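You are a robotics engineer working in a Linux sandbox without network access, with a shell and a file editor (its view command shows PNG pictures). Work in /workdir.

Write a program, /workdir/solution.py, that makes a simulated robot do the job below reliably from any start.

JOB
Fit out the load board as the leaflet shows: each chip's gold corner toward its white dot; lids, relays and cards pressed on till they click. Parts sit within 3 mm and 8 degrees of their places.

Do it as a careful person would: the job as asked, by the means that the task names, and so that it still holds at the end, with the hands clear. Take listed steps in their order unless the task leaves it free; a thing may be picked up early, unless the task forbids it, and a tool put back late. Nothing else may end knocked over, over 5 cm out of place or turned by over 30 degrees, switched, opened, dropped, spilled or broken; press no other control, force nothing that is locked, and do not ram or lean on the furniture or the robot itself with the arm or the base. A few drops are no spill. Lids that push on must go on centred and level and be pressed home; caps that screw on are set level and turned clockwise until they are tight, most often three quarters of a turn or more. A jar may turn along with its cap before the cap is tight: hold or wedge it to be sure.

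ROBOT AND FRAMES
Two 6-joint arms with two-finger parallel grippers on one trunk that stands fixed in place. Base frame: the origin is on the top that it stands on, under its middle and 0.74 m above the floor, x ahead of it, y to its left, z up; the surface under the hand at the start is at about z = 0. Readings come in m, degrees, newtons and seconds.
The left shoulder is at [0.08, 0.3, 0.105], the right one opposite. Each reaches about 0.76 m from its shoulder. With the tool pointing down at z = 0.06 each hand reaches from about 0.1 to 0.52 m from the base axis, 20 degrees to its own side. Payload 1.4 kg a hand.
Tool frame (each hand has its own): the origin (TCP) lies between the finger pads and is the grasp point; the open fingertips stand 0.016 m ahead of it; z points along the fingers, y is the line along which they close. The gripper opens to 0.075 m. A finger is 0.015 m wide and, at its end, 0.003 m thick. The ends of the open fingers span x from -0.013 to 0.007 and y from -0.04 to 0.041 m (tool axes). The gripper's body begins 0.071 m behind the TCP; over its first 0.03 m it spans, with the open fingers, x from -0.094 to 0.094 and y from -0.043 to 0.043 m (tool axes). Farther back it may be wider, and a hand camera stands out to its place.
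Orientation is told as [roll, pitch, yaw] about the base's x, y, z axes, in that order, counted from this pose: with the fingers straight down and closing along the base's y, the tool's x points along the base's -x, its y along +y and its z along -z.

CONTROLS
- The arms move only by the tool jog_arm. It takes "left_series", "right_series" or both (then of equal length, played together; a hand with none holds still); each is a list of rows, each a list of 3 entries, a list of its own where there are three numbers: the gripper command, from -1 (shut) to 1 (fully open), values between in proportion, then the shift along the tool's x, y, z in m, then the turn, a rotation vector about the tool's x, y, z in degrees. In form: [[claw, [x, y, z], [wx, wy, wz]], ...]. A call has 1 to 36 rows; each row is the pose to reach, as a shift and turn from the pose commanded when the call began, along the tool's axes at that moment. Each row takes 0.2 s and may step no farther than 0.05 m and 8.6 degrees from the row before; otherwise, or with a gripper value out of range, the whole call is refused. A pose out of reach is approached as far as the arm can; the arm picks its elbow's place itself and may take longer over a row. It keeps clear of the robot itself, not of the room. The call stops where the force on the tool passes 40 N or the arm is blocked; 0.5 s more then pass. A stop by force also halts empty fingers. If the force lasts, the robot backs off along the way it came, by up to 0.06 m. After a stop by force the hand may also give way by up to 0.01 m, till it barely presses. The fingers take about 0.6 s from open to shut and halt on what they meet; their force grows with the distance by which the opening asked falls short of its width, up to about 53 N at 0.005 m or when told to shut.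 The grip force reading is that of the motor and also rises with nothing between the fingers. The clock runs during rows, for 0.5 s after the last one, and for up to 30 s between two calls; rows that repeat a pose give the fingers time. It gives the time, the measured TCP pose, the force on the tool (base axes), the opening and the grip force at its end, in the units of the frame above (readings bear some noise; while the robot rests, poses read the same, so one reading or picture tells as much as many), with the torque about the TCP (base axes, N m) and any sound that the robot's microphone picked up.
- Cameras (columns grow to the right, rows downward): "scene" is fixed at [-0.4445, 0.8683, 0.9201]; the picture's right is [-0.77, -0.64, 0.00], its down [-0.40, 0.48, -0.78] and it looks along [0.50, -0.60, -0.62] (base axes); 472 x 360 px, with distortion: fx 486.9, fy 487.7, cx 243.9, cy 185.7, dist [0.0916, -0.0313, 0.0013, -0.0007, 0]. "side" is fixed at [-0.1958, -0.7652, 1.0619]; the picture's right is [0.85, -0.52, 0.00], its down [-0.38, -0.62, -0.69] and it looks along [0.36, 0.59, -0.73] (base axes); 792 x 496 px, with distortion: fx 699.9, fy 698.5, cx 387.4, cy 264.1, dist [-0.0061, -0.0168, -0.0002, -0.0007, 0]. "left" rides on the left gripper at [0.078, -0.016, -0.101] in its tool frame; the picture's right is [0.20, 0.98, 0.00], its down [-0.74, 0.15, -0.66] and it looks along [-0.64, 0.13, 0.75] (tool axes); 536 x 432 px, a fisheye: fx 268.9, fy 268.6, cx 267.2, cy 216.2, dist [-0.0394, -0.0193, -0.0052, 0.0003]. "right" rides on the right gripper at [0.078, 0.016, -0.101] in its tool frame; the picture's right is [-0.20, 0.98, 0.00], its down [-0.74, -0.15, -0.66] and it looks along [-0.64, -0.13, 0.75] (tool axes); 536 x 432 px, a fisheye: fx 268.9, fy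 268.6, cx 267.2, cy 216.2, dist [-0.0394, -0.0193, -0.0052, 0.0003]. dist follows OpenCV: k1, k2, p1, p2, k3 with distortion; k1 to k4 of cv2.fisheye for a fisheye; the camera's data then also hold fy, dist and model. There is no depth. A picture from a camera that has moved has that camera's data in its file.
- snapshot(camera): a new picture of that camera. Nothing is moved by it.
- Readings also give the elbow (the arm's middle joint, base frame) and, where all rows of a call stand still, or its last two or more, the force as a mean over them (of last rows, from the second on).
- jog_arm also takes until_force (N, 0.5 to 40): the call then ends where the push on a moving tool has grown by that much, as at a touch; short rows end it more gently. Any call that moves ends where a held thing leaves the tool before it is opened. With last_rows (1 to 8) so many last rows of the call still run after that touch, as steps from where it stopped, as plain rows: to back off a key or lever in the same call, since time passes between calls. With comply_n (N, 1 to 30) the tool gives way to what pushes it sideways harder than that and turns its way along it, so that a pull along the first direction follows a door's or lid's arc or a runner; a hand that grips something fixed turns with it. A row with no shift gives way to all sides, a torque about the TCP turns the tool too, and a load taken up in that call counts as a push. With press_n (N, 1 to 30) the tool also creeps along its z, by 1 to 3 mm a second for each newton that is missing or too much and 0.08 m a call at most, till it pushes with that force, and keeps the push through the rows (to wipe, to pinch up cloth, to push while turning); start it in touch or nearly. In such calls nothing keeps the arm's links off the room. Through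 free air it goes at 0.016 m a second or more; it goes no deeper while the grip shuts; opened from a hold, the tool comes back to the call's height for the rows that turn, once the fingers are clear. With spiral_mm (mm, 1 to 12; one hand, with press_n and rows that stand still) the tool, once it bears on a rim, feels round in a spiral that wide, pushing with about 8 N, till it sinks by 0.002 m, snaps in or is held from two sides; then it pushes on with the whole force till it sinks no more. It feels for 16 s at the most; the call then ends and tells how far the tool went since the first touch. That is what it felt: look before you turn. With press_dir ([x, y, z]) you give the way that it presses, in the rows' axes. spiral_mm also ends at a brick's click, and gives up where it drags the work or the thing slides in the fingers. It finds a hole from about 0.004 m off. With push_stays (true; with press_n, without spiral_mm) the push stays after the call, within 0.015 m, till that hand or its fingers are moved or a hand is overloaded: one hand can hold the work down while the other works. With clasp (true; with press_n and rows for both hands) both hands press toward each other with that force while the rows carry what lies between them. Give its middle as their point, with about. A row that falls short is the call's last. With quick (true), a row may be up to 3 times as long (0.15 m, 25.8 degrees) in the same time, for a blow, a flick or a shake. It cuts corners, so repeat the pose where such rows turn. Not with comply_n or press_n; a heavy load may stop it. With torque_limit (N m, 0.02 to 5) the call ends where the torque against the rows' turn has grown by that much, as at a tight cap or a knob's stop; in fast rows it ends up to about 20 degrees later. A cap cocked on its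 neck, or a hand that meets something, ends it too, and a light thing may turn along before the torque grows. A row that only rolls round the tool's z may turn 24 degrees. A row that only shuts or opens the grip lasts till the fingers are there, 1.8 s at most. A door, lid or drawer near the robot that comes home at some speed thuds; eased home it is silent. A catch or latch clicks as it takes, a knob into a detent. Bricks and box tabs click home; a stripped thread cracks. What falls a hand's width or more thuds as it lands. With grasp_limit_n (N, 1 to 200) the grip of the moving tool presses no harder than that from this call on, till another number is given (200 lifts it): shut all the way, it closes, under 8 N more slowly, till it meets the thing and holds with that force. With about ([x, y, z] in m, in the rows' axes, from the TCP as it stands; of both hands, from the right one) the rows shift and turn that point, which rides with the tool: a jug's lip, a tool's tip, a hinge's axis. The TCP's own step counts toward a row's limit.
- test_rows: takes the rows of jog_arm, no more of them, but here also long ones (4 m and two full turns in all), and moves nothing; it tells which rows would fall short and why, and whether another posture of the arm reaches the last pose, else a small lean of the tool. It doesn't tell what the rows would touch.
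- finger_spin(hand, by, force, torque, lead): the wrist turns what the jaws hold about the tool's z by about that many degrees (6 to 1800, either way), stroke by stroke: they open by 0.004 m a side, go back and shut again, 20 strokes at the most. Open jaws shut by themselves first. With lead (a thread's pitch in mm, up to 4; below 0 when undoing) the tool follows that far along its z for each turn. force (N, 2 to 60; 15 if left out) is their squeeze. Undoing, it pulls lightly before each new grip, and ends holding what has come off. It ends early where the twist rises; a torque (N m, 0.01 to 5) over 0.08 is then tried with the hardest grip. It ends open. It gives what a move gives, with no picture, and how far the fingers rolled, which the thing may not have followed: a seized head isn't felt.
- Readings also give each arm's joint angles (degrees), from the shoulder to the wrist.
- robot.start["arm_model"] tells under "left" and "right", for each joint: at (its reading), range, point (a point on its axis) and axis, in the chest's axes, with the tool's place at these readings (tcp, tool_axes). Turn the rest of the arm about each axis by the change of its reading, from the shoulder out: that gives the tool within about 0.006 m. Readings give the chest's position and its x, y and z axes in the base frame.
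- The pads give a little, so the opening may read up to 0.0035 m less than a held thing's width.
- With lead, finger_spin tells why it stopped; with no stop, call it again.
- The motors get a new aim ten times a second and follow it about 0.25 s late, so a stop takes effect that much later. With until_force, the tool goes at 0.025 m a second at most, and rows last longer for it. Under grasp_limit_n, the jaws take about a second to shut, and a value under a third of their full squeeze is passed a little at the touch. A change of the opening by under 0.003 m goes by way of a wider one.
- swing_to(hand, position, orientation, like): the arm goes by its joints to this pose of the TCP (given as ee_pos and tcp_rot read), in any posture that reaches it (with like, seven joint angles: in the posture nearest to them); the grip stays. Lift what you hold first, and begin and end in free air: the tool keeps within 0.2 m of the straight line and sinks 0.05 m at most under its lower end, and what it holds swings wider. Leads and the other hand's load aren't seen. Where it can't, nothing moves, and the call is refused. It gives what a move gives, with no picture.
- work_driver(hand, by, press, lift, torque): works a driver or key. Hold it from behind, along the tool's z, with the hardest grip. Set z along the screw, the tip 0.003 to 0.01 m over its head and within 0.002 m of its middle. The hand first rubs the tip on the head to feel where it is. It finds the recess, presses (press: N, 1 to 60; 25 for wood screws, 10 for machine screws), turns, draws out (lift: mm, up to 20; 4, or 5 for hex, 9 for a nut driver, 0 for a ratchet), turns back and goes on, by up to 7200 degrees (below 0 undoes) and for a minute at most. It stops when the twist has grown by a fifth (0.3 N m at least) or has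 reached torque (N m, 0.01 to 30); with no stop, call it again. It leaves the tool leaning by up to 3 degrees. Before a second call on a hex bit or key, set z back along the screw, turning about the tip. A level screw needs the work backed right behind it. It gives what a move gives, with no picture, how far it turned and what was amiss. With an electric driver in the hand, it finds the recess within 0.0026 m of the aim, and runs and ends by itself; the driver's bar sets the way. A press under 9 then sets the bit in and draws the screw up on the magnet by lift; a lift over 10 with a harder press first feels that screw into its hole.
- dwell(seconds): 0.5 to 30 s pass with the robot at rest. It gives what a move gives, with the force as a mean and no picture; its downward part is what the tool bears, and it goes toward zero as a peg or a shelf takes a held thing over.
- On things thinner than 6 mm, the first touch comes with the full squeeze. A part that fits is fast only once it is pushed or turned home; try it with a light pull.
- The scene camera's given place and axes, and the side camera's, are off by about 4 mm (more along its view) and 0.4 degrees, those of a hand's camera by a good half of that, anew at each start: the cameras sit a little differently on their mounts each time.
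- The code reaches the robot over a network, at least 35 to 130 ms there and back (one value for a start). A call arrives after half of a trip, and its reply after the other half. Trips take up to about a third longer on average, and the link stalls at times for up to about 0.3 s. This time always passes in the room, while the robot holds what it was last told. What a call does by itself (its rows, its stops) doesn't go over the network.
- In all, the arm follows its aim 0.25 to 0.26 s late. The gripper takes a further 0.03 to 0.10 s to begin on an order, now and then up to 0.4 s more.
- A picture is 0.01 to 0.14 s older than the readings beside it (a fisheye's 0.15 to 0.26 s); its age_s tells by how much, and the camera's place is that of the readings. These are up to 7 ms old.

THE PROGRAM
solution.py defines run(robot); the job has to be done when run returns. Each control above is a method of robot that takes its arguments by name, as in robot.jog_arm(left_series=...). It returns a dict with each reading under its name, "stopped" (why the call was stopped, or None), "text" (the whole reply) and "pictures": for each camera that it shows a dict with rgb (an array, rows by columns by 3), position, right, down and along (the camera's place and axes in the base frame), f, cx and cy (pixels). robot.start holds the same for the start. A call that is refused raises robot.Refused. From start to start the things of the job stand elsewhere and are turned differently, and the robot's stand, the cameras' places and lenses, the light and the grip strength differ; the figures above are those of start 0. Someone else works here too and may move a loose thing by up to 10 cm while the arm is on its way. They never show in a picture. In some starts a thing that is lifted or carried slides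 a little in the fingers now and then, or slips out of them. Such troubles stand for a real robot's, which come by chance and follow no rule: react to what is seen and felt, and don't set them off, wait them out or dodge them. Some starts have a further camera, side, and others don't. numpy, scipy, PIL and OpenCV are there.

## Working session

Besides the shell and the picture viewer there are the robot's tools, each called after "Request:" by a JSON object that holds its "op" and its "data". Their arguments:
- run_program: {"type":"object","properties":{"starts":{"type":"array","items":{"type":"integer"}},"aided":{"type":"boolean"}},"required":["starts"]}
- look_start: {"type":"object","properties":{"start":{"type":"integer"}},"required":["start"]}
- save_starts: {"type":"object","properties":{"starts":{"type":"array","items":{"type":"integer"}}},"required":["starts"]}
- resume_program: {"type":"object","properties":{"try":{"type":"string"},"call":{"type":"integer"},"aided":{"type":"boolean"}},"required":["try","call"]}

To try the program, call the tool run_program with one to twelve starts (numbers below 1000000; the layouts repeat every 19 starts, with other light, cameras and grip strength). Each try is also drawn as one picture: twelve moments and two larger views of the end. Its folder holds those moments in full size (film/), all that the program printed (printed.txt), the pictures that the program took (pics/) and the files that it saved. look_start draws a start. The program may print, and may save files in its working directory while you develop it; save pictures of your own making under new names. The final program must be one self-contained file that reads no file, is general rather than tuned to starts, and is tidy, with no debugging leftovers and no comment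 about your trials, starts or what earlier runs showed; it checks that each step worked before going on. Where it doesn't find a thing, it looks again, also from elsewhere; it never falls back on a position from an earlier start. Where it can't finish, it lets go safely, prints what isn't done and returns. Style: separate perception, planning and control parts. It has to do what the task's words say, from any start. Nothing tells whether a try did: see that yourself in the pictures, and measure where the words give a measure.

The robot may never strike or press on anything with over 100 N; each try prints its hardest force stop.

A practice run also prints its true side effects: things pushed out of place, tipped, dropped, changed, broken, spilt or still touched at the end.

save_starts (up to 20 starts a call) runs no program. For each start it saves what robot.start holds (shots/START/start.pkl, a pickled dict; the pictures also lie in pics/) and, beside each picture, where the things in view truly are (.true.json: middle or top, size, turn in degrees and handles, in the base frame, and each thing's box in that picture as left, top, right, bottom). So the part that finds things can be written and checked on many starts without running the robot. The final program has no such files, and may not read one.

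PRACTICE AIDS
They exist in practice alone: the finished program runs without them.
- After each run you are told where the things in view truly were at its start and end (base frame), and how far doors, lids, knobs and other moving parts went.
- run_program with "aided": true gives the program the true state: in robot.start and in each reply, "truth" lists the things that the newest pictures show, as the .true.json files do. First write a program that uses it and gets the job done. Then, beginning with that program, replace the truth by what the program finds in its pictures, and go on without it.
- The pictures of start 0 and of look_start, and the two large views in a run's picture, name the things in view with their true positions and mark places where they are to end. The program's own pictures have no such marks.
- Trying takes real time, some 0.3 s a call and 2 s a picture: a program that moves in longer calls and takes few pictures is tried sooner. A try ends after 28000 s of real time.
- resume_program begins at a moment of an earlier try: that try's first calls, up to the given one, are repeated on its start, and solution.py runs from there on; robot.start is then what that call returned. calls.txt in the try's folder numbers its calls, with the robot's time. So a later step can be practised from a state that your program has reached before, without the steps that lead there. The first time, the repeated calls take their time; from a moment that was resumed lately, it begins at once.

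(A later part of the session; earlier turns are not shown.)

View /workdir/runs/033_start51/film.png

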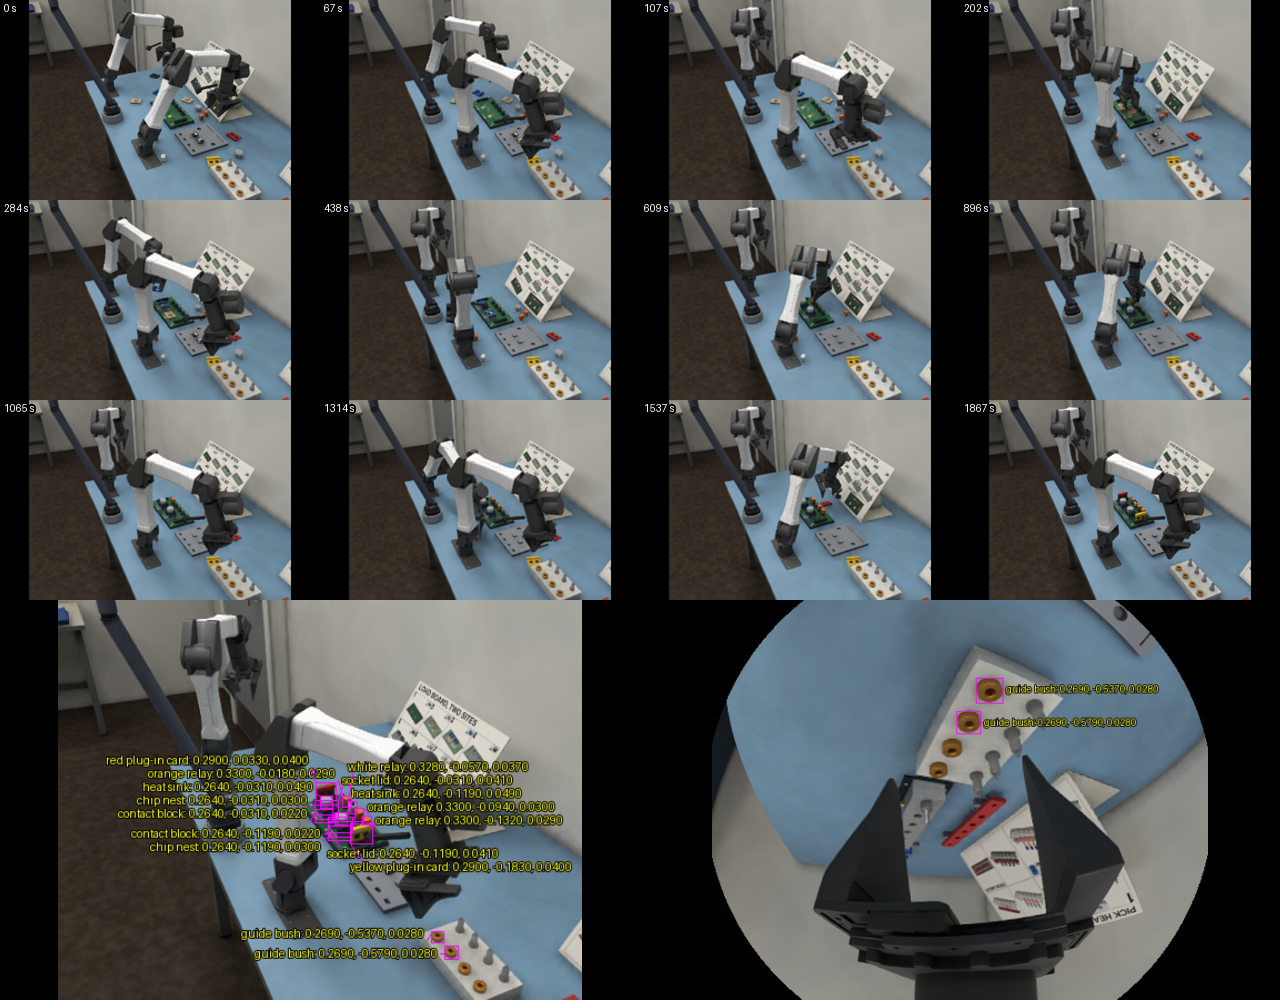

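```bash
cd /workdir; cat dev/lg.py; grep -n "^CK" runs/033_start49/log.txt | head -14; awk '/^CK 9 /,/^CK 11 /' runs/033_start49/log.txt | grep -v "board fit" | cut -c1-170 | head -120
```

```text
import sys,glob
# lg.py run from to [exclude,...]
d=glob.glob(f'/workdir/runs/{sys.argv[1]}')[0];a,b=int(sys.argv[2]),int(sys.argv[3]);ex=sys.argv[4].split(',') if len(sys.argv)>4 else ['board','  now']
for l in open(d+'/log.txt'):
    if a<=int(l.split('#')[-1])<=b and not any(e in l for e in ex if e): print(l.rstrip()[:175])
1:CK survey call 49 t 97.1 cpu 46 #49
24:CK 0 call 73 t 166.2 cpu 49 #73
47:CK 1 call 96 t 200.6 cpu 52 #96
70:CK 2 call 118 t 230.0 cpu 53 #118
97:CK 3 call 143 t 262.0 cpu 55 #143
120:CK 4 call 168 t 304.4 cpu 59 #168
157:CK 5 call 206 t 370.5 cpu 72 #206
183:CK 6 call 234 t 424.4 cpu 75 #234
214:CK 7 call 263 t 467.4 cpu 77 #263
264:CK 8 call 311 t 551.4 cpu 84 #311
287:CK 9 call 334 t 591.7 cpu 87 #334
334:CK 10 call 383 t 692.3 cpu 91 #383
467:CK 11 call 629 t 1400.7 cpu 525 #629
499:CK 12 call 659 t 1439.5 cpu 528 #659
CK 9 call 334 t 591.7 cpu 87 #334
orange relay in K1 at [189.  32.  16.] right 0.5 ('final', 7, 8, 16, 32) #334
 inspect 2.16 [-0.   -0.31 -0.67  0.23  0.09 -1.23] #340
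 down [-0.24 -0.5  -0.21  0.14  0.02 -0.06] #342
 closed 15.1 [-0.75 -0.28  1.04 -0.05 -0.09 -0.06] #343
  held 2.16 0 [ 0.28  0.24 -2.41  0.07  0.03  0.12] #346
  board [ 0.11  0.32  0.23 -0.17 -0.04  0.02] #346
  now [ 0.42 -0.37 11.25] 0.33 #347
  now [-0.04  0.57 10.39] 0.26 #348
  now [-0.25 -1.14  7.9 ] 0.37 #349
  held 2.14 0 [ 0.12  0.07 -0.04  0.    0.13  0.06] #350
  board [-0.07 -0.12 -0.5   0.02  0.08 -0.03] #350
  now [-0.72 -0.74  8.48] 0.36 #351
  now [-0.68  0.03 10.38] 0.18 #352
  now [-0.58  0.67 10.6 ] 0.13 #353
  in [0.35 1.38 9.3 ] 8.0 [3.3, 4.1, 6.2] #354
  pushed [0.69 0.88 8.61] [-1.1, -1.1, 8.5] #355
  spiral [1.03 1.96 9.65] [-0.7, -0.5, -0.1] #358
  held 2.15 0 [-0.16 -0.03  0.46  0.    0.3   0.03] #361
  board [-0.04  0.25  0.3  -0.08 -0.07  0.04] #361
  now [-0.28 -0.73 10.16] 0.28 #362
  now [ 0.32  1.17 10.12] 0.26 #363
  now [ 0.58 -0.17 10.12] 0.41 #364
  held 2.05 0 [-0.08 -0.03  0.18  0.02  0.21  0.03] #365
  board [-0.9  -0.93 -0.63 -0.27  0.34  0.09] #365
  now [ 0.64 -1.43  8.95] 0.56 #366
  now [ 0.24 -0.93  9.05] 0.44 #367
  now [-0.02 -0.86  9.02] 0.45 #368
  held 2.0 0 [-0.47 -0.17  0.72 -0.04  0.19 -0.05] #369
  board [ 0.22  0.8   0.57  0.36 -0.08  0.01] #369
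  now [ 0.32 -0.73  7.46] 0.78 #370
  now [-0.23  0.16  7.35] 0.63 #371
  in [-0.2   0.13  6.77] 8.0 [3.6, 3.3, 4.3] #372
  pushed [-0.58 -0.2   5.83] [2.0, 1.1, 7.1] #373
  spiral [ 0.64 -1.19  2.84] [0.2, 0.4, -1.3] #376
  home [ 0.26 -0.48  2.42] [-3.6, -3.6, 0.9] #377
   press [340.19  28.81  41.78] [-0.3, -0.4, 5.7] False #378
   press [340.28  28.56  39.8 ] [-0.8, 0.2, 9.6] True #379
  released [ 0.5  -0.68  1.04] True #382
 SEAT orange relay in K1 2.4 [-0.13  0.04  1.18  2.45  0.35  1.02] #383
 TRUTH [-11.   1.  -0.] -90.0 1 [0.015, 0.044] #383
CK 10 call 383 t 692.3 cpu 91 #383
white relay in K2 at [  47. -151.   15.] left 0.9 ('final', 8, 8, 21, 37) #383
 inspect 2.58 [ 1.26 -0.18  1.59  0.15  1.09 -0.63] #388
 down [ 1.5   0.27  4.55 -0.09  0.43 -0.05] #391
 closed 19.9 [ 1.48  0.3   4.55 -0.18  0.43  0.01] #392
  held 1.74 0 [-1.64 -0.01 -0.2   0.01 -1.06 -0.01] #395
  board [ 1.23  0.25  0.33 -0.06 -0.05  0.19] #395
  now [-0.69 -0.7  11.46] 0.16 #396
  now [0.35 0.79 9.68] 0.06 #397
  now [-0.08  0.73  8.06] 0.27 #398
  held 1.62 0 [ 0.12  0.01 -0.15 -0.01 -0.45  0.01] #399
  board [-0.18  0.3  -0.36  0.06  0.06  0.02] #399
  in [0.34 0.17 6.31] 8.0 [-0.4, -0.2, 5.1] #400
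  pushed [0.38 0.27 5.04] [0.8, -1.7, 7.5] #401
  home [-0.58 -0.73  5.15] [2.8, -2.8, 5.9] #402
   press [336.96  -6.98  41.02] [0.1, 0.1, 8.5] False #403
   press [336.77  -7.18  38.19] [-0.1, 1.2, 11.1] False #404
   press [336.78  -6.98  37.75] [-2.8, 3.1, 13.9] False #405
   press [336.85  -6.7   37.48] [1.3, -1.8, 18.9] False #406
   press [336.48  -6.89  37.06] [-0.5, 1.1, 22.7] False #407
   press [335.71  -5.64  35.56] [-1.0, 1.4, 24.7] False #408
   press [335.07  -5.09  31.38] [2.3, -1.6, 30.1] False #409
  spiral [-0.68 -0.87  2.47] [-0.1, 0.0, -0.3] #412
  home [ 0.23 -0.09  2.15] [2.3, -3.3, 5.8] #413
   press [337.96  -6.42  38.72] [0.7, -0.8, 7.5] False #414
   press [338.17  -6.31  38.32] [2.1, -2.1, 13.2] False #415
   press [338.18  -6.11  37.9 ] [-1.3, -0.3, 14.6] False #416
   press [338.18  -6.02  37.39] [-1.2, 0.4, 18.7] False #417
   press [337.77  -5.54  36.63] [0.7, -1.7, 23.6] False #418
   press [336.88  -4.62  35.28] [-1.3, -0.9, 25.7] False #419
   press [336.4  -4.   31.4] [1.3, -2.3, 28.7] False #420
  held 2.11 0 [-6.5   0.01  6.63 -0.01  0.13 -0.  ] #423
  board [-0.45 -0.08  0.42  0.08  0.03 -0.1 ] #423
  now [-1.61 -0.02  7.62] 0.33 #424
  now [-1.98  0.13  6.66] 0.4 #425
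  now [0.   1.53 6.64] 0.43 #426
  held 1.52 0 [-0.1  -0.    0.11 -0.01  0.3   0.01] #427
  board [ 0.73  0.16 -0.37 -0.1  -0.05  0.06] #427
  now [-0.93  0.66  8.95] 0.45 #428
  now [ 0.23 -0.8   9.69] 0.07 #429
  now [ 0.66 -0.63 10.43] 0.1 #430
  in [-0.08 -0.45  2.05] 8.0 [1.1, -1.0, 2.1] #431
  home [ 0.18 -0.25  2.05] [1.5, -1.2, 2.6] #432
   press [331.02  -6.71  44.43] [2.3, -2.0, 9.7] False #433
   press [330.87  -6.52  44.07] [-1.3, 1.0, 9.8] False #434
   press [330.9   -6.21  43.58] [2.1, -2.1, 14.9] False #435
   press [330.83  -5.97  43.06] [-0.2, -1.7, 17.4] False #436
   press [330.74  -5.65  42.86] [-0.4, 0.0, 22.1] False #437
   press [329.6   -4.63  40.77] [0.7, -0.2, 25.3] False #438
   press [329.26  -3.76  37.51] [0.5, -0.2, 27.2] False #439
  spiral [ 0.83 -0.84  2.2 ] [-0.7, 0.0, 0.2] #442
  home [ 0.71 -0.6   2.16] [-2.4, 3.3, 0.8] #443
   press [331.06  -6.99  44.66] [1.7, -2.4, 7.2] False #444
   press [331.19  -6.66  44.15] [-1.3, 2.6, 8.9] False #445
   press [330.97  -6.81  43.71] [-0.9, 1.6, 12.2] False #446
   press [330.97  -6.81  43.41] [0.5, 0.5, 16.6] False #447
   press [330.98  -6.61  42.91] [2.2, -0.4, 20.7] False #448
   press [329.59  -5.6   41.21] [0.5, 0.9, 24.1] False #449
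   press [329.52  -5.06  38.88] [2.1, -1.0, 28.5] False #450
  released [ 0.55 -0.76  1.89] False #454
 top press ('right', np.float64(0.08009280788403217)) #454
   press [355.47   3.23  56.88] [1.9, 1.2, 3.4] False #461
   press [344.86  -6.25  38.4 ] [1.2, -0.6, 3.7] False #462
 top press ('right', np.float64(0.08009280788403217)) #464
   press [337.05 -10.91  45.66] [-2.1, -1.1, 0.2] False #472
 SEAT white relay in K2 0.0 [0. 0. 0. 0. 0. 0.] #475
 SEAT white relay in K2 0.92 [-2.16  0.48  0.3  -0.46  5.4   1.21] #480
 SEAT white relay in K2 0.87 [-1.41  0.96 -1.13  0.53  2.07 -0.08] #480
TROUBLE Lost('the white relay does not sit in its seat') [([303, -17, 23], -67.0, 65)] #480
 find white relay [] #484
 find white relay [(1.88, [320.0, -18.0, 23.0], 0.22)] #492
white relay in K2 at [320. -18.  23.] left 1.8 ('stage [ 172. -119.    8.]', 8, 15, 21, 37) #492
 inspect 2.0 [  19.44   -3.99   19.6  -158.64  -28.84   23.27] #495
NO PLAN [array([327.77, -20.39,   7.9 ])] #495
 find white relay [(2.0, [316.0, -12.0, 25.0], 0.01)] #525
white relay in K2 at [316. -12.  25.] left 1.6 ('stage [ 187. -104.    8.]', 12, 8, 21, 37) #525
 inspect 1.99 [-5.21  0.7  -0.92 -0.2   2.97  1.77] #530
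 down [-0.07  0.16 -0.15 -0.15  0.18 -0.26] #532
 closed 21.5 [ 0.19  0.17 -1.3  -0.54  0.26 -0.16] #533
```

```bash
cd /workdir; cat dev/sh.py; ls runs/033_start49/ | grep white | head -20; python dev/sh.py 033_start49 'white' 4 0.7 0 8
```

```text
import sys,glob,cv2;sys.path[:0]=['/workdir/dev']
from viz import sheet
# usage: sh.py run pattern [cols] [scale] [from] [to]
a=sys.argv;fs=sorted(sum([glob.glob(f'/workdir/runs/{a[1]}*/s*{p}*.jpg') for p in a[2].split(',')],[]));sc=float(a[4]) if len(a)>4 else .8
fs=fs[int(a[5]) if len(a)>5 else 0:int(a[6]) if len(a)>6 else None][:24]
sheet([cv2.resize(cv2.imread(f),None,fx=sc,fy=sc,interpolation=cv2.INTER_AREA) for f in fs],int(a[3]) if len(a)>3 else 3,'sv');print(len(fs))
s058_inspect_white_relay.jpg
s059_seat_white_relay.jpg
s060_seat_white_relay.jpg
s061_seat_white_relay.jpg
s062_seat_white_relay.jpg
s063_done_white_relay.jpg
s064_done_white_relay.jpg
s065_done_white_relay.jpg
s066_inspect_white_relay.jpg
s067_inspect_white_relay.jpg
s068_stage_white_relay.jpg
s069_inspect_white_relay.jpg
s070_inspect_white_relay.jpg
s071_inspect_white_relay.jpg
s072_inspect_white_relay.jpg
s073_inspect_white_relay.jpg
s074_inspect_white_relay.jpg
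s075_inspect_white_relay.jpg
s076_inspect_white_relay.jpg
s077_inspect_white_relay.jpg
8
```

View /workdir/v/sv.png

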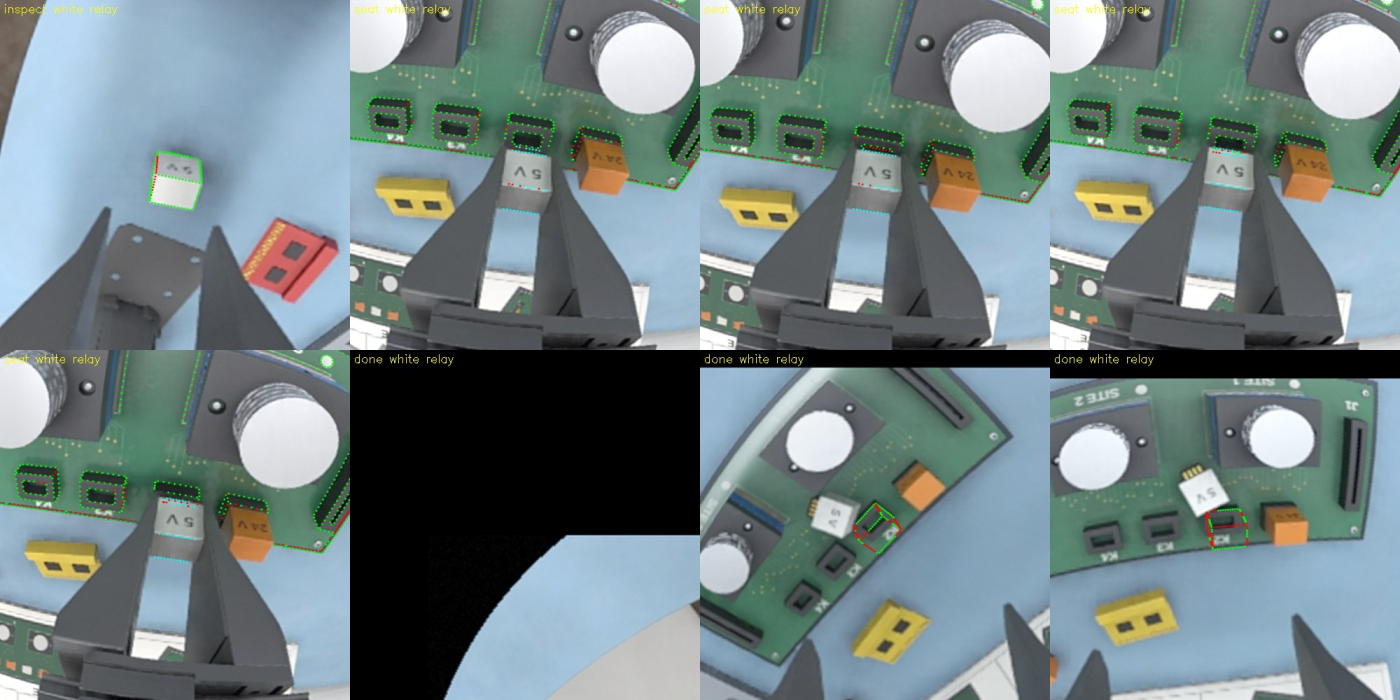

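```bash
cd /workdir; sed -n '/^388 /,/^404 /p' runs/033_start49/trace.txt | cut -c1-200; cat src/g_finder.py | sed -n '/^def look_closely/,$p'
```

```text
388 snap 
389 716.0 jog l 8  [90.6, 42.8, 0.0, 65.9, 64.7, 89.2, 13.9] P [42, -135, 34] F [-1.4, -0.4, 0.5] M [-0.01, -0.01, 0.03] w 37.3
390 716.9 jog l 2  [90.5, 43.4, 0.0, 65.0, 65.4, 89.1, 13.5] P [43, -136, 33] F [-0.1, 1.9, 0.5] M [0.01, -0.03, 0.06] w 37.3
391 717.9 jog l 2  [90.6, 43.3, 0.0, 65.6, 64.8, 89.0, 13.6] P [42, -136, 32] F [-0.5, -5.8, 0.5] M [0.05, 0.02, 0.03] w 37.3
392 719.1 jog l 2  [90.6, 43.3, 0.0, 65.6, 64.8, 89.0, 13.6] P [42, -136, 32] F [-0.5, -3.0, -0.4] M [0.0, 0.02, 0.01] w 19.9
393 720.3 jog l 3  [90.4, 43.1, 0.0, 61.4, 69.1, 88.9, 13.4] P [43, -137, 51] F [0.3, -1.0, -1.5] M [0.02, -0.02, 0.07] w 19.9
394 725.6 jog l 23  [45.0, 35.7, 0.0, 72.8, 69.6, 93.3, 44.4] P [329, 0, 56] F [3.5, -3.0, -0.6] M [0.02, 0.05, -0.04] w 19.9
395 snap 
396 727.5 jog l 3  [44.9, 35.9, 0.0, 74.0, 68.4, 92.4, 44.3] P [327, 0, 50] F [-2.9, 2.8, 0.2] M [0.05, -0.01, -0.02] w 19.9
397 728.6 jog l 3  [44.7, 35.9, 0.0, 74.4, 68.1, 92.4, 44.2] P [328, 1, 48] F [0.5, -1.2, 1.7] M [0.01, 0.03, 0.02] w 19.9
398 729.8 jog l 3  [44.7, 35.9, 0.0, 74.7, 67.7, 92.4, 44.5] P [328, 1, 46] F [-0.5, 0.1, 1.1] M [-0.01, 0.03, 0.0] w 19.9
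399 snap 
400 732.2 jog l 5  [44.5, 36.2, 0.0, 74.9, 67.4, 91.9, 44.3] P [328, 1, 44] F [-0.4, -0.2, 5.1] M [0.09, 0.02, -0.01] w 19.9
401 733.4 jog l 3  [44.5, 36.2, 0.0, 75.2, 67.1, 91.9, 44.3] P [328, 1, 43] F [0.8, -1.7, 7.5] M [0.07, -0.08, 0.01] w 19.9
402 734.6 jog l 3  [44.8, 36.0, 0.0, 75.4, 66.9, 91.9, 44.2] P [327, 0, 43] F [2.8, -2.8, 5.9] M [0.02, 0.03, 0.04] w 19.9
403 735.8 jog l 3  [44.8, 36.1, 0.0, 75.5, 66.7, 92.1, 44.1] P [327, 0, 42] F [0.1, 0.1, 8.5] M [-0.06, -0.04, 0.04] w 19.9
404 737.0 jog l 3  [44.9, 36.4, 0.0, 75.6, 66.5, 92.2, 44.1] P [327, 0, 39] F [-0.1, 1.2, 11.1] M [-0.02, 0.0, 0.05] w 19.9
def look_closely(kind, view, place, others):
    """A part's pose in a picture taken from close by, given roughly where it lies."""
    match = track(kind, [view], place, 12, others)
    if kind is CHIP:
        match = match._replace(pose=gold_corner_turned([view], match.pose))
    match = judge([view], kind.shape, kind.colour, match.pose, (3, 3, 2.5, 1.2, 1.2, 3), others)
    if match.quality < GOOD_MATCH:
        floor = max(0.0, apply(place, kind.shape.vertices())[:, 2].min())
        spot = apply(place, kind.shape.middle()) * (1, 1, 0)
        for other in [find_at(kind, [view], spot, height, others, True) for height in {0.0, floor * (floor > 6)}]:
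            match = other if other.quality > match.quality + 0.1 else match
    return find_leaning(kind, [view], match, others) if 0.8 < match.quality < GOOD_MATCH else match


def locate_board(view, place, others):
    """The board's pose in a picture taken from close by, or None."""
    prior = Prior(place, place, (4, 4, 4, 1.5, 1.5, 1.5))
    fit = refine([view], BOARD, place, prior, others, reaches=(7, 4, 2.5, 2))
    for hop in BOARD_HOPS:
        if fit.support < 0.75:
            fit = max(fit, refine([view], BOARD, place @ hop, prior, others, reaches=(7, 4, 2.5, 2)),
                      key=lambda fit: fit.support)
    log('  board fit', fit.support, fit.count)  #D
    return fit.pose if fit.support > 0.6 and fit.count > 80 else None


def in_place(kind, place, seat):
    """Whether a part's pose is that of a seat."""
    tilt = np.degrees(np.arccos(np.clip(place[2, :3] @ seat[2, :3], -1, 1)))
    turn = tilt if kind.symmetry == ROUND else min(angle_between(place, seat @ twin) for twin in twins(kind))
    return norm(place[:3, 3] - seat[:3, 3]) < 2.5 and turn < 6


def sits_in_seat(step, view, board, seated):
    """Whether a picture shows a part in its seat, the right way round; seated holds the steps done before."""
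    kind = step.kind

    def things(place, steps):
        return [(other.kind.shape, place @ other.seat) for other in steps]

    seen = locate_board(view, board, things(board, seated + [step]))
    board = board if seen is None else seen
    seat, others = board @ step.seat, [(BOARD, board)] + things(board, seated)
    match = judge([view], kind.shape, kind.colour, seat, (2, 2, 2.5, 2.5, 2.5, 3), others)
    place = gold_corner_turned([view], match.pose) if kind is CHIP else match.pose
    log(' SEAT', step.name, match.quality, tw(invert(seat) @ place))  #D
    show('done ' + kind.name, view, (kind.shape, match.pose, others, False))  #D
    return match.quality > GOOD_MATCH and in_place(kind, place, seat)


def coverage(kind, view, places):
    """How much of a held part's colour each of its poses accounts for, as a share of the most that any of them does."""
    pads = apply(view.tool, PAD_MIDDLE)
    across = unit(np.cross(view.tool[:3, 1], pads - view.eye))
    points = pads + flat_offsets(kind.shape.radius() + 24, 1.2)[:, :2] @ (across, view.tool[:3, 1])
    points = points[view.shows(points)]
    votes = 2 * likeness(view, kind.colour, lookup(view.rgb, view.project(points))) - 1
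    sums = np.array([votes @ kind.shape.blocks(apply(back, view.eye), apply(back, points), np.inf, 0.0)
                     for back in map(invert, places)])
    return sums / max(sums.max(), 100)


def locate_held(kind, view, place, others, swung=False):
    """Fits a part in the fingers: where it was, unless it fits clearly better slid or turned, or is known to have swung."""
    pads = view.tool @ pose(position=PAD_MIDDLE)

    def fitted(guess):
        fit = refine([view], kind.shape, guess, Prior(guess, pads, (1.5, 0.3, 1.5, 0.4, 0.8, 0.4)), others, held=True)
        return rate([view], kind.shape, kind.colour, fit, others, held=True)

    def ranked(matches, costs=0.0):
        worths = coverage(kind, view, [match.pose for match in matches]) + [match.quality for match in matches] - costs
        return [matches[index] for index in np.argsort(-worths)]

    def searched(middle, tilts, reach):
        places = [pads @ turn_y(tilt) @ invert(pads) @ middle for tilt in tilts]
        slides = lattice(np.arange(-reach, reach + 0.1), [0], np.arange(-0.6 * reach, reach + 1.1)) @ pads[:3, :3].T
        found = search([view], kind.shape, kind.colour, places, slides, others, held=True, keep=len(places))
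        return [fitted(match.pose) for match in ranked([Match(*pair) for pair in found])[:7]]

    def surprise(before, after):
        slide = apply(after @ invert(before), pads[:3, 3]) - pads[:3, 3]
        return 0.12 + 0.03 * norm(slide[:2]) + 0.01 * abs(slide[2]) + 0.015 * angle_between(before, after)

    match = fitted(place)
    if swung:
        return ranked([match] + searched(place, range(-126, 127, 3), 7))[0]
    if match.quality < GOOD_MATCH + 0.3:
        moved = searched(match.pose, range(-24, 25, 3), 9) + [fitted(shift(z=-drop) @ match.pose) for drop in (2, 4, 7)]
        return ranked([match] + moved, np.array([0] + [surprise(match.pose, other.pose) for other in moved]))[0]
    return match


def find_again(kind, views, place, others):
    """Looks for a part about where it was last, though perhaps askew."""
    views = best_views(views, apply(place, kind.shape.middle()), kind.shape.radius(), 3)
    if not views:
        return NO_MATCH
    match = find_leaning(kind, views, track(kind, views, place, 6, others), others)
    return match._replace(pose=gold_corner_turned(views, match.pose)) if kind is CHIP else match


def find_on_tray(kind, views, tray, others=()):
    """Looks for parts in their own places on the tray."""
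    matches = []
    for home in kind.homes:
        seen_in = best_views(views, apply(tray @ home, kind.shape.middle()), kind.shape.radius(), 3)
        if seen_in:
            places = [tray @ shift(z=rise) @ home for rise in ((0,) if kind is CHIP else (-2, 0, 2))]
            score, place = search(seen_in, kind.shape, kind.colour, places, flat_offsets(3, 1), others)[0]
            if score > 0.35:
                matches.append(judge(seen_in, kind.shape, kind.colour, place, (2, 2, 1.5, 1.5, 1.5, 3), others))
    return matches


def inside(shape, place, points, margin=0.0):
    """Which points lie over or under the shape."""
    local = apply(invert(place), points)[..., :2]
    return (abs(local - shape.middle()[:2]) < np.ptp(shape.vertices(), axis=0)[:2] / 2 + margin).all(-1)


def distinct(kind, matches, others):
    """The matches from the best on, without those where a better one or a known part of that build is."""
    chosen, taken = [], [apply(place, shape.middle()) for shape, place in others if shape is kind.shape]
    for match in sorted(matches, key=lambda match: -match.quality):
        if match.pose is not None:
            middle = apply(match.pose, kind.shape.middle())
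            if all(norm(middle - other) > 0.75 * kind.shape.radius() for other in taken):
                chosen.append(match)
                taken.append(middle)
    return chosen


def find_parts(kind, views, board, tray, area, count, others=(), thorough=False, last_place=None):
    """The best matches for loose parts of a kind in an area, at most count of them and none where a known one is."""
    matches = find_on_tray(kind, views, tray, others) if tray is not None else []
    matches += [find_again(kind, views, last_place, others)] if last_place is not None else []
    fixtures = [(BOARD, board, BOARD_TOP)] + [(TRAY, tray, TRAY_TOP)] * (tray is not None)
    height = apply(resting(kind, kind.lies[0], 0, 0), kind.shape.vertices())[:, 2].max() * 0.8
    size, colour = 1.15 * kind.shape.radius(), kind.colour.split(" or ")[0]
    on_table = ~np.any([inside(shape, place, MAP_CELLS, -4) for shape, place, _ in fixtures], 0)
    spots = [(spot, 0.0) for spot in blob_spots(colour_map(views, colour, height) * on_table, size, size,
                                                count + (14 if thorough else 6), area)]
    for shape, place, top in fixtures * thorough:
        spots += [(spot, top) for spot in blob_spots(colour_map(views, colour, top + height), size, size, 5,
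                                                     inside(shape, place, MAP_CELLS))]
    for spot, floor in spots:
        if sum(match.quality > GOOD_MATCH for match in distinct(kind, matches, others)) >= count:
            break
        match = find_at(kind, views, spot, floor, others, thorough)
        propped = any(inside(shape, place, spot, kind.shape.radius()) for shape, place, _ in fixtures)
        if match.quality > 0.8 and propped and (thorough or "card" in kind.name):
            match = find_leaning(kind, views, match, others)
        matches.append(match)
    return distinct(kind, matches, others)[:count]
```

```bash
cd /workdir; cat src/d_view.py; sed -n '1,/^def look_closely/p' src/g_finder.py
```

```text
from c_kit import *


# ======================================================================================================================
# Perception: pictures and the poses of known shapes in them
# ======================================================================================================================

GRIPPER_ROW = 305
IMAGE_CIRCLE = 256

Fit = namedtuple("Fit", "pose information support count")
Prior = namedtuple("Prior", "pose frame spread")
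Edges = namedtuple("Edges", "points pixels normals offsets strengths apart")


def lookup(image, pixels, interpolation=cv2.INTER_LINEAR):
    """The image's values at an array of pixels of any shape."""
    count = pixels.size // 2
    flat = np.zeros((count // 1024 + 1) * 1024 * 2, np.float32)
    flat[:2 * count] = pixels.ravel()
    values = cv2.remap(image, flat.reshape(-1, 1024, 2), None, interpolation)
    return values.reshape(-1, *image.shape[2:])[:count].reshape(*pixels.shape[:-1], *image.shape[2:])


class View:
    """A hand camera's picture, with the arm's state at the time."""

    def __init__(self, picture, hand, joints, swing_side, opening):
        self.rgb = np.ascontiguousarray(picture["rgb"])
        self.focal, self.centre = np.array([picture["f"], picture["fy"]]), np.array([picture["cx"], picture["cy"]])
        self.distortion = picture["dist"]
        self.hand, self.joints, self.swing_side, self.opening = hand, joints, swing_side, opening
        self.tool = self.camera = self.to_camera = self.zones = self.table_colour = None

    def locate(self, tool, mount):
        """Sets where the picture was taken from, and marks what the gripper covers."""
        self.tool, self.camera = tool, tool @ mount
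        self.to_camera = invert(self.camera)
        self.zones = np.ones(self.rgb.shape[:2], np.uint8)
        cv2.circle(self.zones, tuple(self.centre.round().astype(int)), IMAGE_CIRCLE, 0, -1)
        self.zones[:3] = self.zones[GRIPPER_ROW:] = 1
        for side, mark in ((-1, 2), (1, 4)):
            finger = np.zeros_like(self.zones)
            for piece in FINGER_PIECES:
                pixels = self.project(apply(tool, finger_points(piece, side, self.opening)))
                cv2.fillConvexPoly(finger, cv2.convexHull(pixels.round().astype(np.int32)), mark)
            self.zones |= cv2.dilate(finger, np.ones((7, 7), np.uint8))

    @property
    def eye(self):
        return self.camera[:3, 3]

    def project(self, points):
        local = apply(self.to_camera, points)
        aside = np.hypot(local[..., 0], local[..., 1]) + 1e-9
        angle = np.minimum(np.arctan2(aside, local[..., 2]), 1.3)
        square, (k1, k2, k3, k4) = angle * angle, self.distortion
        scale = angle * (1 + square * (k1 + square * (k2 + square * (k3 + square * k4)))) / aside
        return local[..., :2] * scale[..., None] * self.focal + self.centre

    def pixel_size(self, points):
        return norm(points - self.eye) / self.focal[0]

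    def zone_at(self, pixels):
        columns = np.clip(pixels[..., 0].round().astype(int), 0, self.zones.shape[1] - 1)
        return self.zones[np.clip(pixels[..., 1].round().astype(int), 0, self.zones.shape[0] - 1), columns]

    def shows(self, points, held=False):
        """Which points the gripper leaves in sight; of a held thing, the fingers hide little."""
        zone = self.zone_at(self.project(points))
        if not held:
            return zone == 0
        local, eye = apply(invert(self.tool), points), apply(invert(self.tool), self.eye)
        hidden = zone & 1 > 0
        for side, mark in ((-1, 2), (1, 4)):
            behind = (side * local[:, 1] > self.opening / 2 - 1.5) | (side * eye[1] > self.opening / 2 - 1)
            hidden |= (zone & mark > 0) & (local[:, 0] < 9) & behind
        return ~hidden


def in_sight(view, shape, place, points, others=(), held=False):
    """Which points, given in the shape's frame, neither the gripper nor the shape itself nor other things hide."""
    world = apply(place, points)
    shown = view.shows(world, held)
    shown[shown] = ~shape.blocks(apply(invert(place), view.eye), points[shown])
    for other, other_place in others:
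        back = invert(other_place)
        shown[shown] = ~other.blocks(apply(back, view.eye), apply(back, world[shown]), 0.985, 0.6)
    return shown


def visible_edges(view, shape, place, others=(), held=False):
    """The shape's edge points in sight: points and tangents in its own frame, and which are drawn lines."""
    eye = apply(invert(place), view.eye)
    points, tangents, drawn = shape.edges(eye)
    keep = in_sight(view, shape, place, points, others, held) & (norm(np.cross(tangents, unit(points - eye))) > 0.3)
    return points[keep], tangents[keep], drawn[keep]


def image_normals(view, place, points, tangents):
    pixels = view.project(apply(place, points))
    along = unit(view.project(apply(place, points + 0.1 * tangents)) - pixels)
    return pixels, np.c_[-along[:, 1], along[:, 0]]


def stand_apart(points, tangents, pixels, normals, least=2.8):
    """Which edge points have no other edge running close beside them in the picture."""
    pairs = cKDTree(pixels).query_pairs(least + 1.5, output_type="ndarray")
    first, second = np.vstack([pairs, pairs[:, ::-1]]).T
    close = ((abs(np.sum((pixels[second] - pixels[first]) * normals[first], 1)) < least)
             & (abs(np.sum(normals[first] * normals[second], 1)) > 0.6)
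             & (norm(np.cross(points[second] - points[first], tangents[first])) > 1))
    return ~np.isin(np.arange(len(points)), first[close])


def find_edges(view, place, samples, reach):
    """Searches across each edge point for the three clearest steps in the picture."""
    points, tangents, drawn = samples
    pixels, normals = image_normals(view, place, points, tangents)
    steps = np.arange(-reach - 3, reach + 3.01, 0.5)
    across = pixels[:, None] + normals[:, None] * steps[:, None]
    along = normals[:, None, ::-1] * (1, -1)
    profiles = lookup(view.rgb, np.stack([across - along, across, across + along]), cv2.INTER_CUBIC).mean(0)
    response = norm(gaussian_filter1d(profiles, 1.6, axis=1, order=1)) * 2 / np.sqrt(3)
    if drawn.any():
        grey = profiles[drawn].mean(2)
        response[drawn] = np.maximum(0, gaussian_filter1d(grey, 2, axis=1) - gaussian_filter1d(grey, 4, axis=1))
    before, here, after = response[:, 5:-7], response[:, 6:-6], response[:, 7:-5]
    offsets = steps[6:-6] + 0.25 * (before - after) / np.minimum(before - 2 * here + after, -1e-9)
    strengths = np.where((here > before) & (here >= after) & (here > 1.2), here, 0)
    best = np.argsort(-strengths, 1)[:, :3]
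    strengths, offsets = np.take_along_axis(strengths, best, 1), np.take_along_axis(offsets, best, 1)
    offsets[strengths <= 0.2 * strengths[:, :1]] = 99
    return Edges(points, pixels, normals, offsets, strengths, stand_apart(points, tangents, pixels, normals))


def edge_jacobian(view, place, points, normals):
    """How far each edge point moves across its edge for a twist of the shape."""
    moved = view.project(apply(place, points + np.vstack([np.zeros(3), 0.01 * np.eye(3)])[:, None]))
    gradient = np.sum((moved[1:] - moved[0]) * normals, 2).T / 0.01
    return np.c_[gradient, np.cross(points, gradient)]


def prior_terms(prior, place):
    """The prior's weighted residual and its derivative by a twist of the shape."""
    weights = 1 / (np.asarray(prior.spread) * TWIST_UNITS)
    into = invert(prior.frame) @ place
    return weights * to_twist(into @ invert(prior.pose) @ prior.frame), weights[:, None] * adjoint(into)


def refine(views, shape, place, prior, others=(), held=False, reaches=(4, 2.5, 2)):
    """Fits a shape's edges to those in the pictures, starting near its pose."""
    fit = Fit(place, np.zeros((6, 6)), 0.0, 0)
    for reach in reaches:
        samples = [(view, visible_edges(view, shape, place, others, held)) for view in views]
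        found = [(view, find_edges(view, place, seen, reach)) for view, seen in samples if len(seen[0]) > 3]
        if not found:
            break
        jacobian = np.vstack([edge_jacobian(view, place, edges.points, edges.normals) for view, edges in found])
        edges = Edges(*map(np.concatenate, zip(*[edges for _, edges in found])))
        prior_residual, prior_jacobian = prior_terms(prior, place)
        twist, rows = np.zeros(6), np.arange(len(jacobian))
        for scale in reach * np.array([0.7, 0.55, 0.45, 0.35, 0.3, 0.25]):
            nearest = abs(edges.offsets - (jacobian @ twist)[:, None]).argmin(1)
            offsets, strengths = edges.offsets[rows, nearest], edges.strengths[rows, nearest]
            residual = offsets - jacobian @ twist
            weights = 2 * strengths ** 2 / (strengths ** 2 + 9) / (1 + (residual / scale) ** 2) ** 2
            weights *= np.where(edges.apart, 1, 0.15) * (offsets < 50)
            information = jacobian.T @ (jacobian * weights[:, None])
            twist = np.linalg.solve(information + prior_jacobian.T @ prior_jacobian,
                                    jacobian.T @ (weights * np.minimum(offsets, 50)) - prior_jacobian.T @ prior_residual)
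        place = place @ from_twist(twist)
        support = np.average(np.exp(-(residual / 0.9) ** 2), weights=np.where(edges.apart, 1, 0.3))
        fit = Fit(place, information, support, len(rows))
    return fit
from f_search import *


# ======================================================================================================================
# Perception: finding the board, the tray and the parts
# ======================================================================================================================

MAP_STEP = 4
MAP_CELLS = lattice(np.arange(-80, 760, MAP_STEP), np.arange(-800, 1000, MAP_STEP), [0]).reshape(210, 450, 3)
SIGHT = 560.0
GOOD_MATCH, FAIR_MATCH, POOR_MATCH = 1.75, 1.5, 1.25

BOARD_HOPS = [from_twist(sign * step * TWIST_UNITS) for step in np.diag([4, 4, 7, 2.5, 4, 1.8]) for sign in (-1, 1)]

Match = namedtuple("Match", "quality pose")
NO_MATCH = Match(0.0, None)


def fit_fingers(views, mount):
    """Fits the open fingers in several pictures of one hand, with the tool at the origin."""
    fixed = [copy.copy(view) for view in views]
    for view in fixed:
        view.locate(np.eye(4), mount)
        view.zones &= 1
    return refine(fixed, FINGERS, np.eye(4), Prior(np.eye(4), mount, (3, 3, 4, 0.2, 0.2, 0.2)),
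                  reaches=(14, 9, 6, 4, 2.5, 2))


def colour_map(views, colour, height):
    """How much the table's cells show a colour at a height, over all pictures."""
    total, weights = np.zeros(MAP_CELLS.shape[:2]), np.zeros(MAP_CELLS.shape[:2])
    for view in views:
        distances = norm(MAP_CELLS - view.eye)
        near = distances < SIGHT
        pixels = view.project(MAP_CELLS[near] + (0, 0, height))
        weight = (view.zone_at(pixels) == 0) * (SIGHT / distances[near]) ** 2
        total[near] += weight * likeness(view, colour, lookup(view.rgb, pixels))
        weights[near] += weight
    return total / np.maximum(weights, 1)


def blob_spots(colours, size_x, size_y, count, allowed=True):
    """The spots where a patch of about this size stands out most from what is round it."""
    inner, outer = (tuple(int(factor * size / MAP_STEP) | 1 for size in (size_y, size_x)) for factor in (1, 2))
    response = cv2.GaussianBlur(cv2.blur(colours, inner) - 0.8 * cv2.blur(colours, outer), (0, 0), 1) * allowed
    peaks = np.argwhere((response == cv2.dilate(response, np.ones(inner[::-1], np.uint8))) & (response > 0.1))
    peaks = peaks[np.argsort(-response[tuple(peaks.T)])[:count]]
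    return MAP_CELLS[tuple(peaks.T)]


def best_views(views, point, radius, count):
    """The pictures that show most of a spot from nearest by."""
    spots = point + flat_offsets(radius, radius / 2)
    ranked = sorted(((view.shows(spots).mean() ** 2 / norm(point - view.eye) ** 2, index)
                     for index, view in enumerate(views)), reverse=True)
    return [views[index] for worth, index in ranked[:count] if worth > max(0.15 * ranked[0][0], 0.25 / SIGHT ** 2)]


def board_outline(grow):
    corners = np.array([(-1, -1), (1, -1), (1, 1), (-1, 1), (-1, -1)]) * (BOARD_SIZE / 2 + grow)
    return np.vstack([np.linspace((*start, 0), (*end, 0), 14, endpoint=False) for start, end in zip(corners, corners[1:])])


def spot_board(view, guess, covariance):
    """Draws twists of the board from a covariance, and narrows them down to one that lays it on the picture's green."""
    green, generator = likeness(view, "green", view.rgb), np.random.default_rng(0)
    stiffness, mean = np.linalg.inv(covariance), np.zeros(6)
    covariance = 2 * covariance
    for margin in (18, 15, 12, 9, 7, 5, 4, 3, 3):
        twists = generator.multivariate_normal(mean, covariance, 700)
        points = np.stack([board_outline(-margin), board_outline(margin)])
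        turned = np.einsum("nij,skj->snki", Rotation.from_rotvec(twists[:, 3:]).as_matrix(), points)
        pixels = view.project(apply(guess, turned + twists[:, None, :3]))
        blurred = cv2.GaussianBlur(green, (0, 0), 0.5 * margin / view.pixel_size(guess[:3, 3]))
        within, without = lookup(blurred, pixels)
        scores = np.where((view.zone_at(pixels) == 0).all(0), within - without, 0.3).mean(1)
        best = twists[np.argsort(0.002 * np.sum(twists @ stiffness * twists, 1) - scores)[:35]]
        mean, covariance = best.mean(0), 1.5 * np.cov(best.T) + 0.05 * covariance
    return guess @ from_twist(mean)


def sight_board(view, guess, covariance, others=()):
    """Fits the board in one picture, in which it appears off by a twist of that covariance; None unless it fits well."""
    prior = Prior(guess, guess, 3 + 3 * np.sqrt(np.diag(covariance)) / TWIST_UNITS)

    def fitted(place):
        return refine([view], BOARD, place, prior, others, reaches=(5, 3.5, 2.5, 2))

    def best(*fits):
        return max(fits, key=lambda fit: fit.support)

    fit = fitted(guess)
    if fit.support < 0.84:
        fit = best(fit, fitted(spot_board(view, guess, covariance)))
    for hop in BOARD_HOPS * 2:
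        if fit.support < 0.84:
            fit = best(fit, fitted(fit.pose @ hop))
    return fit if fit.support > 0.72 and fit.count > 120 else None


def judge(views, shape, colour, place, spread, others=(), held=False):
    """Refines a rough pose, which may be off by about the spread in the world's axes, and rates the result."""
    prior = Prior(place, pose(position=apply(place, shape.middle())), spread)
    return rate(views, shape, colour, refine(views, shape, place, prior, others, held), others, held)


def rate(views, shape, colour, fit, others=(), held=False):
    score = search(views, shape, colour, [fit.pose], np.zeros((1, 3)), others, held)[0][0]
    return Match((score + fit.support) * min(1, fit.count / 40), fit.pose)


def better(*matches):
    return max(matches, key=lambda match: match.quality, default=NO_MATCH)


def find_tray(views, board):
    """The tray lies near the board; its pockets tell its front from its back."""
    near_board = norm(MAP_CELLS - board[:3, 3]) < 420
    best = NO_MATCH
    for spot in blob_spots(colour_map(views, "grey", TRAY_TOP), 170, 150, 3, near_board):
        seen_in = best_views(views, spot, 80, 3)
        if seen_in:
            places = [pose(position=spot) @ turn_z(heading) for heading in range(-45, 46, 3)]
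            rough = search(seen_in, TRAY, "grey", places, flat_offsets(36, 3), blur=2.0)[0][1]
            best = better(best, *[judge(seen_in, TRAY, "grey", rough @ turn_z(heading), (5, 5, 1, 0.4, 0.4, 3))
                                  for heading in (0, 180)])
    return best


def lying_poses(kind, lies, spot, floor):
    """The poses in which a part may lie at a spot, coarsely."""
    for lie in lies:
        upright = abs(lie[2, 2]) > 0.99
        headings = [0] if upright and kind.symmetry == ROUND else range(0, 360 // kind.symmetry if upright else 360, 12)
        for heading in headings:
            yield resting(kind, turn_z(heading) @ lie, spot[0], spot[1], floor)


def nearby_poses(kind, place, turns, leans=(0,), rises=(0,)):
    middle = apply(place, kind.shape.middle())
    return [shift(z=rise) @ turned_about(place, middle, turn_z(turn) @ turn_x(roll) @ turn_y(lean))
            for turn, roll, lean, rise in lattice(turns, leans, leans, rises)]


def track(kind, views, place, reach, others=()):
    """Finds a part again near where it was."""
    turns = (0,) if kind.symmetry == ROUND else (-8, -4, 0, 4, 8)
    rough = search(views, kind.shape, kind.colour, nearby_poses(kind, place, turns), flat_offsets(reach, reach / 6), others)
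    flat = max(abs(place[2, :3] @ lie[2, :3]) for lie in kind.lies) > cos(2.5)
    spread = (4, 4, 1, 0.7, 0.7, 4) if flat else (4, 4, 2, 4, 4, 4)
    return judge(views, kind.shape, kind.colour, rough[0][1], spread, others)


def find_at(kind, views, spot, floor, others=(), thorough=False):
    """The likeliest pose of a part near a spot; a thorough search also tries the rarer ways to lie."""
    views = best_views(views, spot + (0, 0, floor + 10), kind.shape.radius(), 3)
    if not views:
        return NO_MATCH
    lies = kind.lies if thorough else kind.lies[:3 if "relay" in kind.name else 1]
    rough = search(views, kind.shape, kind.colour, list(lying_poses(kind, lies, spot, floor)), flat_offsets(14, 2),
                   others, blur=1.8, keep=5 if thorough else 3)
    return better(*[track(kind, views, place, 3, others) for score, place in rough if score > max(0.4, 0.8 * rough[0][0])])


def find_leaning(kind, views, match, others=()):
    """Tries whether a part that fits badly when flat is propped up on something."""
    views = best_views(views, apply(match.pose, kind.shape.middle()), kind.shape.radius(), 3)
    for lean, rises, reach in ((16, (3, 9), 12), (6, (-2, 2), 5)):
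        if views and match.quality < GOOD_MATCH + 0.4:
            places = nearby_poses(kind, match.pose, (-lean * 0.7, 0, lean * 0.7), (-lean, 0, lean), rises)
            rough = search(views, kind.shape, kind.colour, places, flat_offsets(reach, reach / 5), others,
                           blur=1.3 + lean / 20, keep=5)
            best = better(*[judge(views, kind.shape, kind.colour, place, (5, 5, 4, 8, 8, 8), others) for _, place in rough])
            match = best if best.quality > match.quality + 0.05 else match
    return match


def gold_corner_turned(views, place):
    """A chip's pose, turned by the quarter turns that put its gold corner where the pictures show it."""
    patch = lattice((-11, -9, -7), (7, 9, 11), [5])
    options = [place @ turn_z(turn) for turn in (0, 90, 180, 270)]
    return max(options, key=lambda option: sum(
        np.mean(likeness(view, "gold", lookup(view.rgb, view.project(apply(option, patch)))) * view.shows(apply(option, patch)))
        for view in views))


def look_closely(kind, view, place, others):
```

```bash
cd /workdir; ls runs/033_start49 | grep -v "^s[0-9]"; sed -n '389,392p' runs/033_start49/calls.txt | cut -c1-400; ls dev/*.py | tr '\n' ' '
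```

```text
calls.txt
film
film.png
log.txt
pics
printed.txt
solution.py
trace.txt
389 716.0 s jog_arm
390 716.9 s jog_arm
391 717.9 s jog_arm
392 719.1 s jog_arm
dev/b1.py dev/b2.py dev/b3.py dev/b4.py dev/b5.py dev/b6.py dev/base.py dev/build.py dev/c1.py dev/c2.py dev/cal_old.py dev/dg.py dev/ed.py dev/edge.py dev/exp1.py dev/f1.py dev/f2.py dev/f3.py dev/f4.py dev/f5.py dev/f6.py dev/f7.py dev/g1.py dev/g2.py dev/g3.py dev/g4.py dev/g5.py dev/h1.py dev/h2.py dev/h3.py dev/h4.py dev/h5.py dev/h6.py dev/h7.py dev/harness.py dev/hs.py dev/lg.py dev/models.py dev/mot.py dev/p1.py dev/p2.py dev/p3.py dev/p4.py dev/p5.py dev/p6.py dev/p7.py dev/p8.py dev/plot.py dev/r1.py dev/rec.py dev/sh.py dev/stub_survey.py dev/t.py dev/viz.py dev/x1.py 
```

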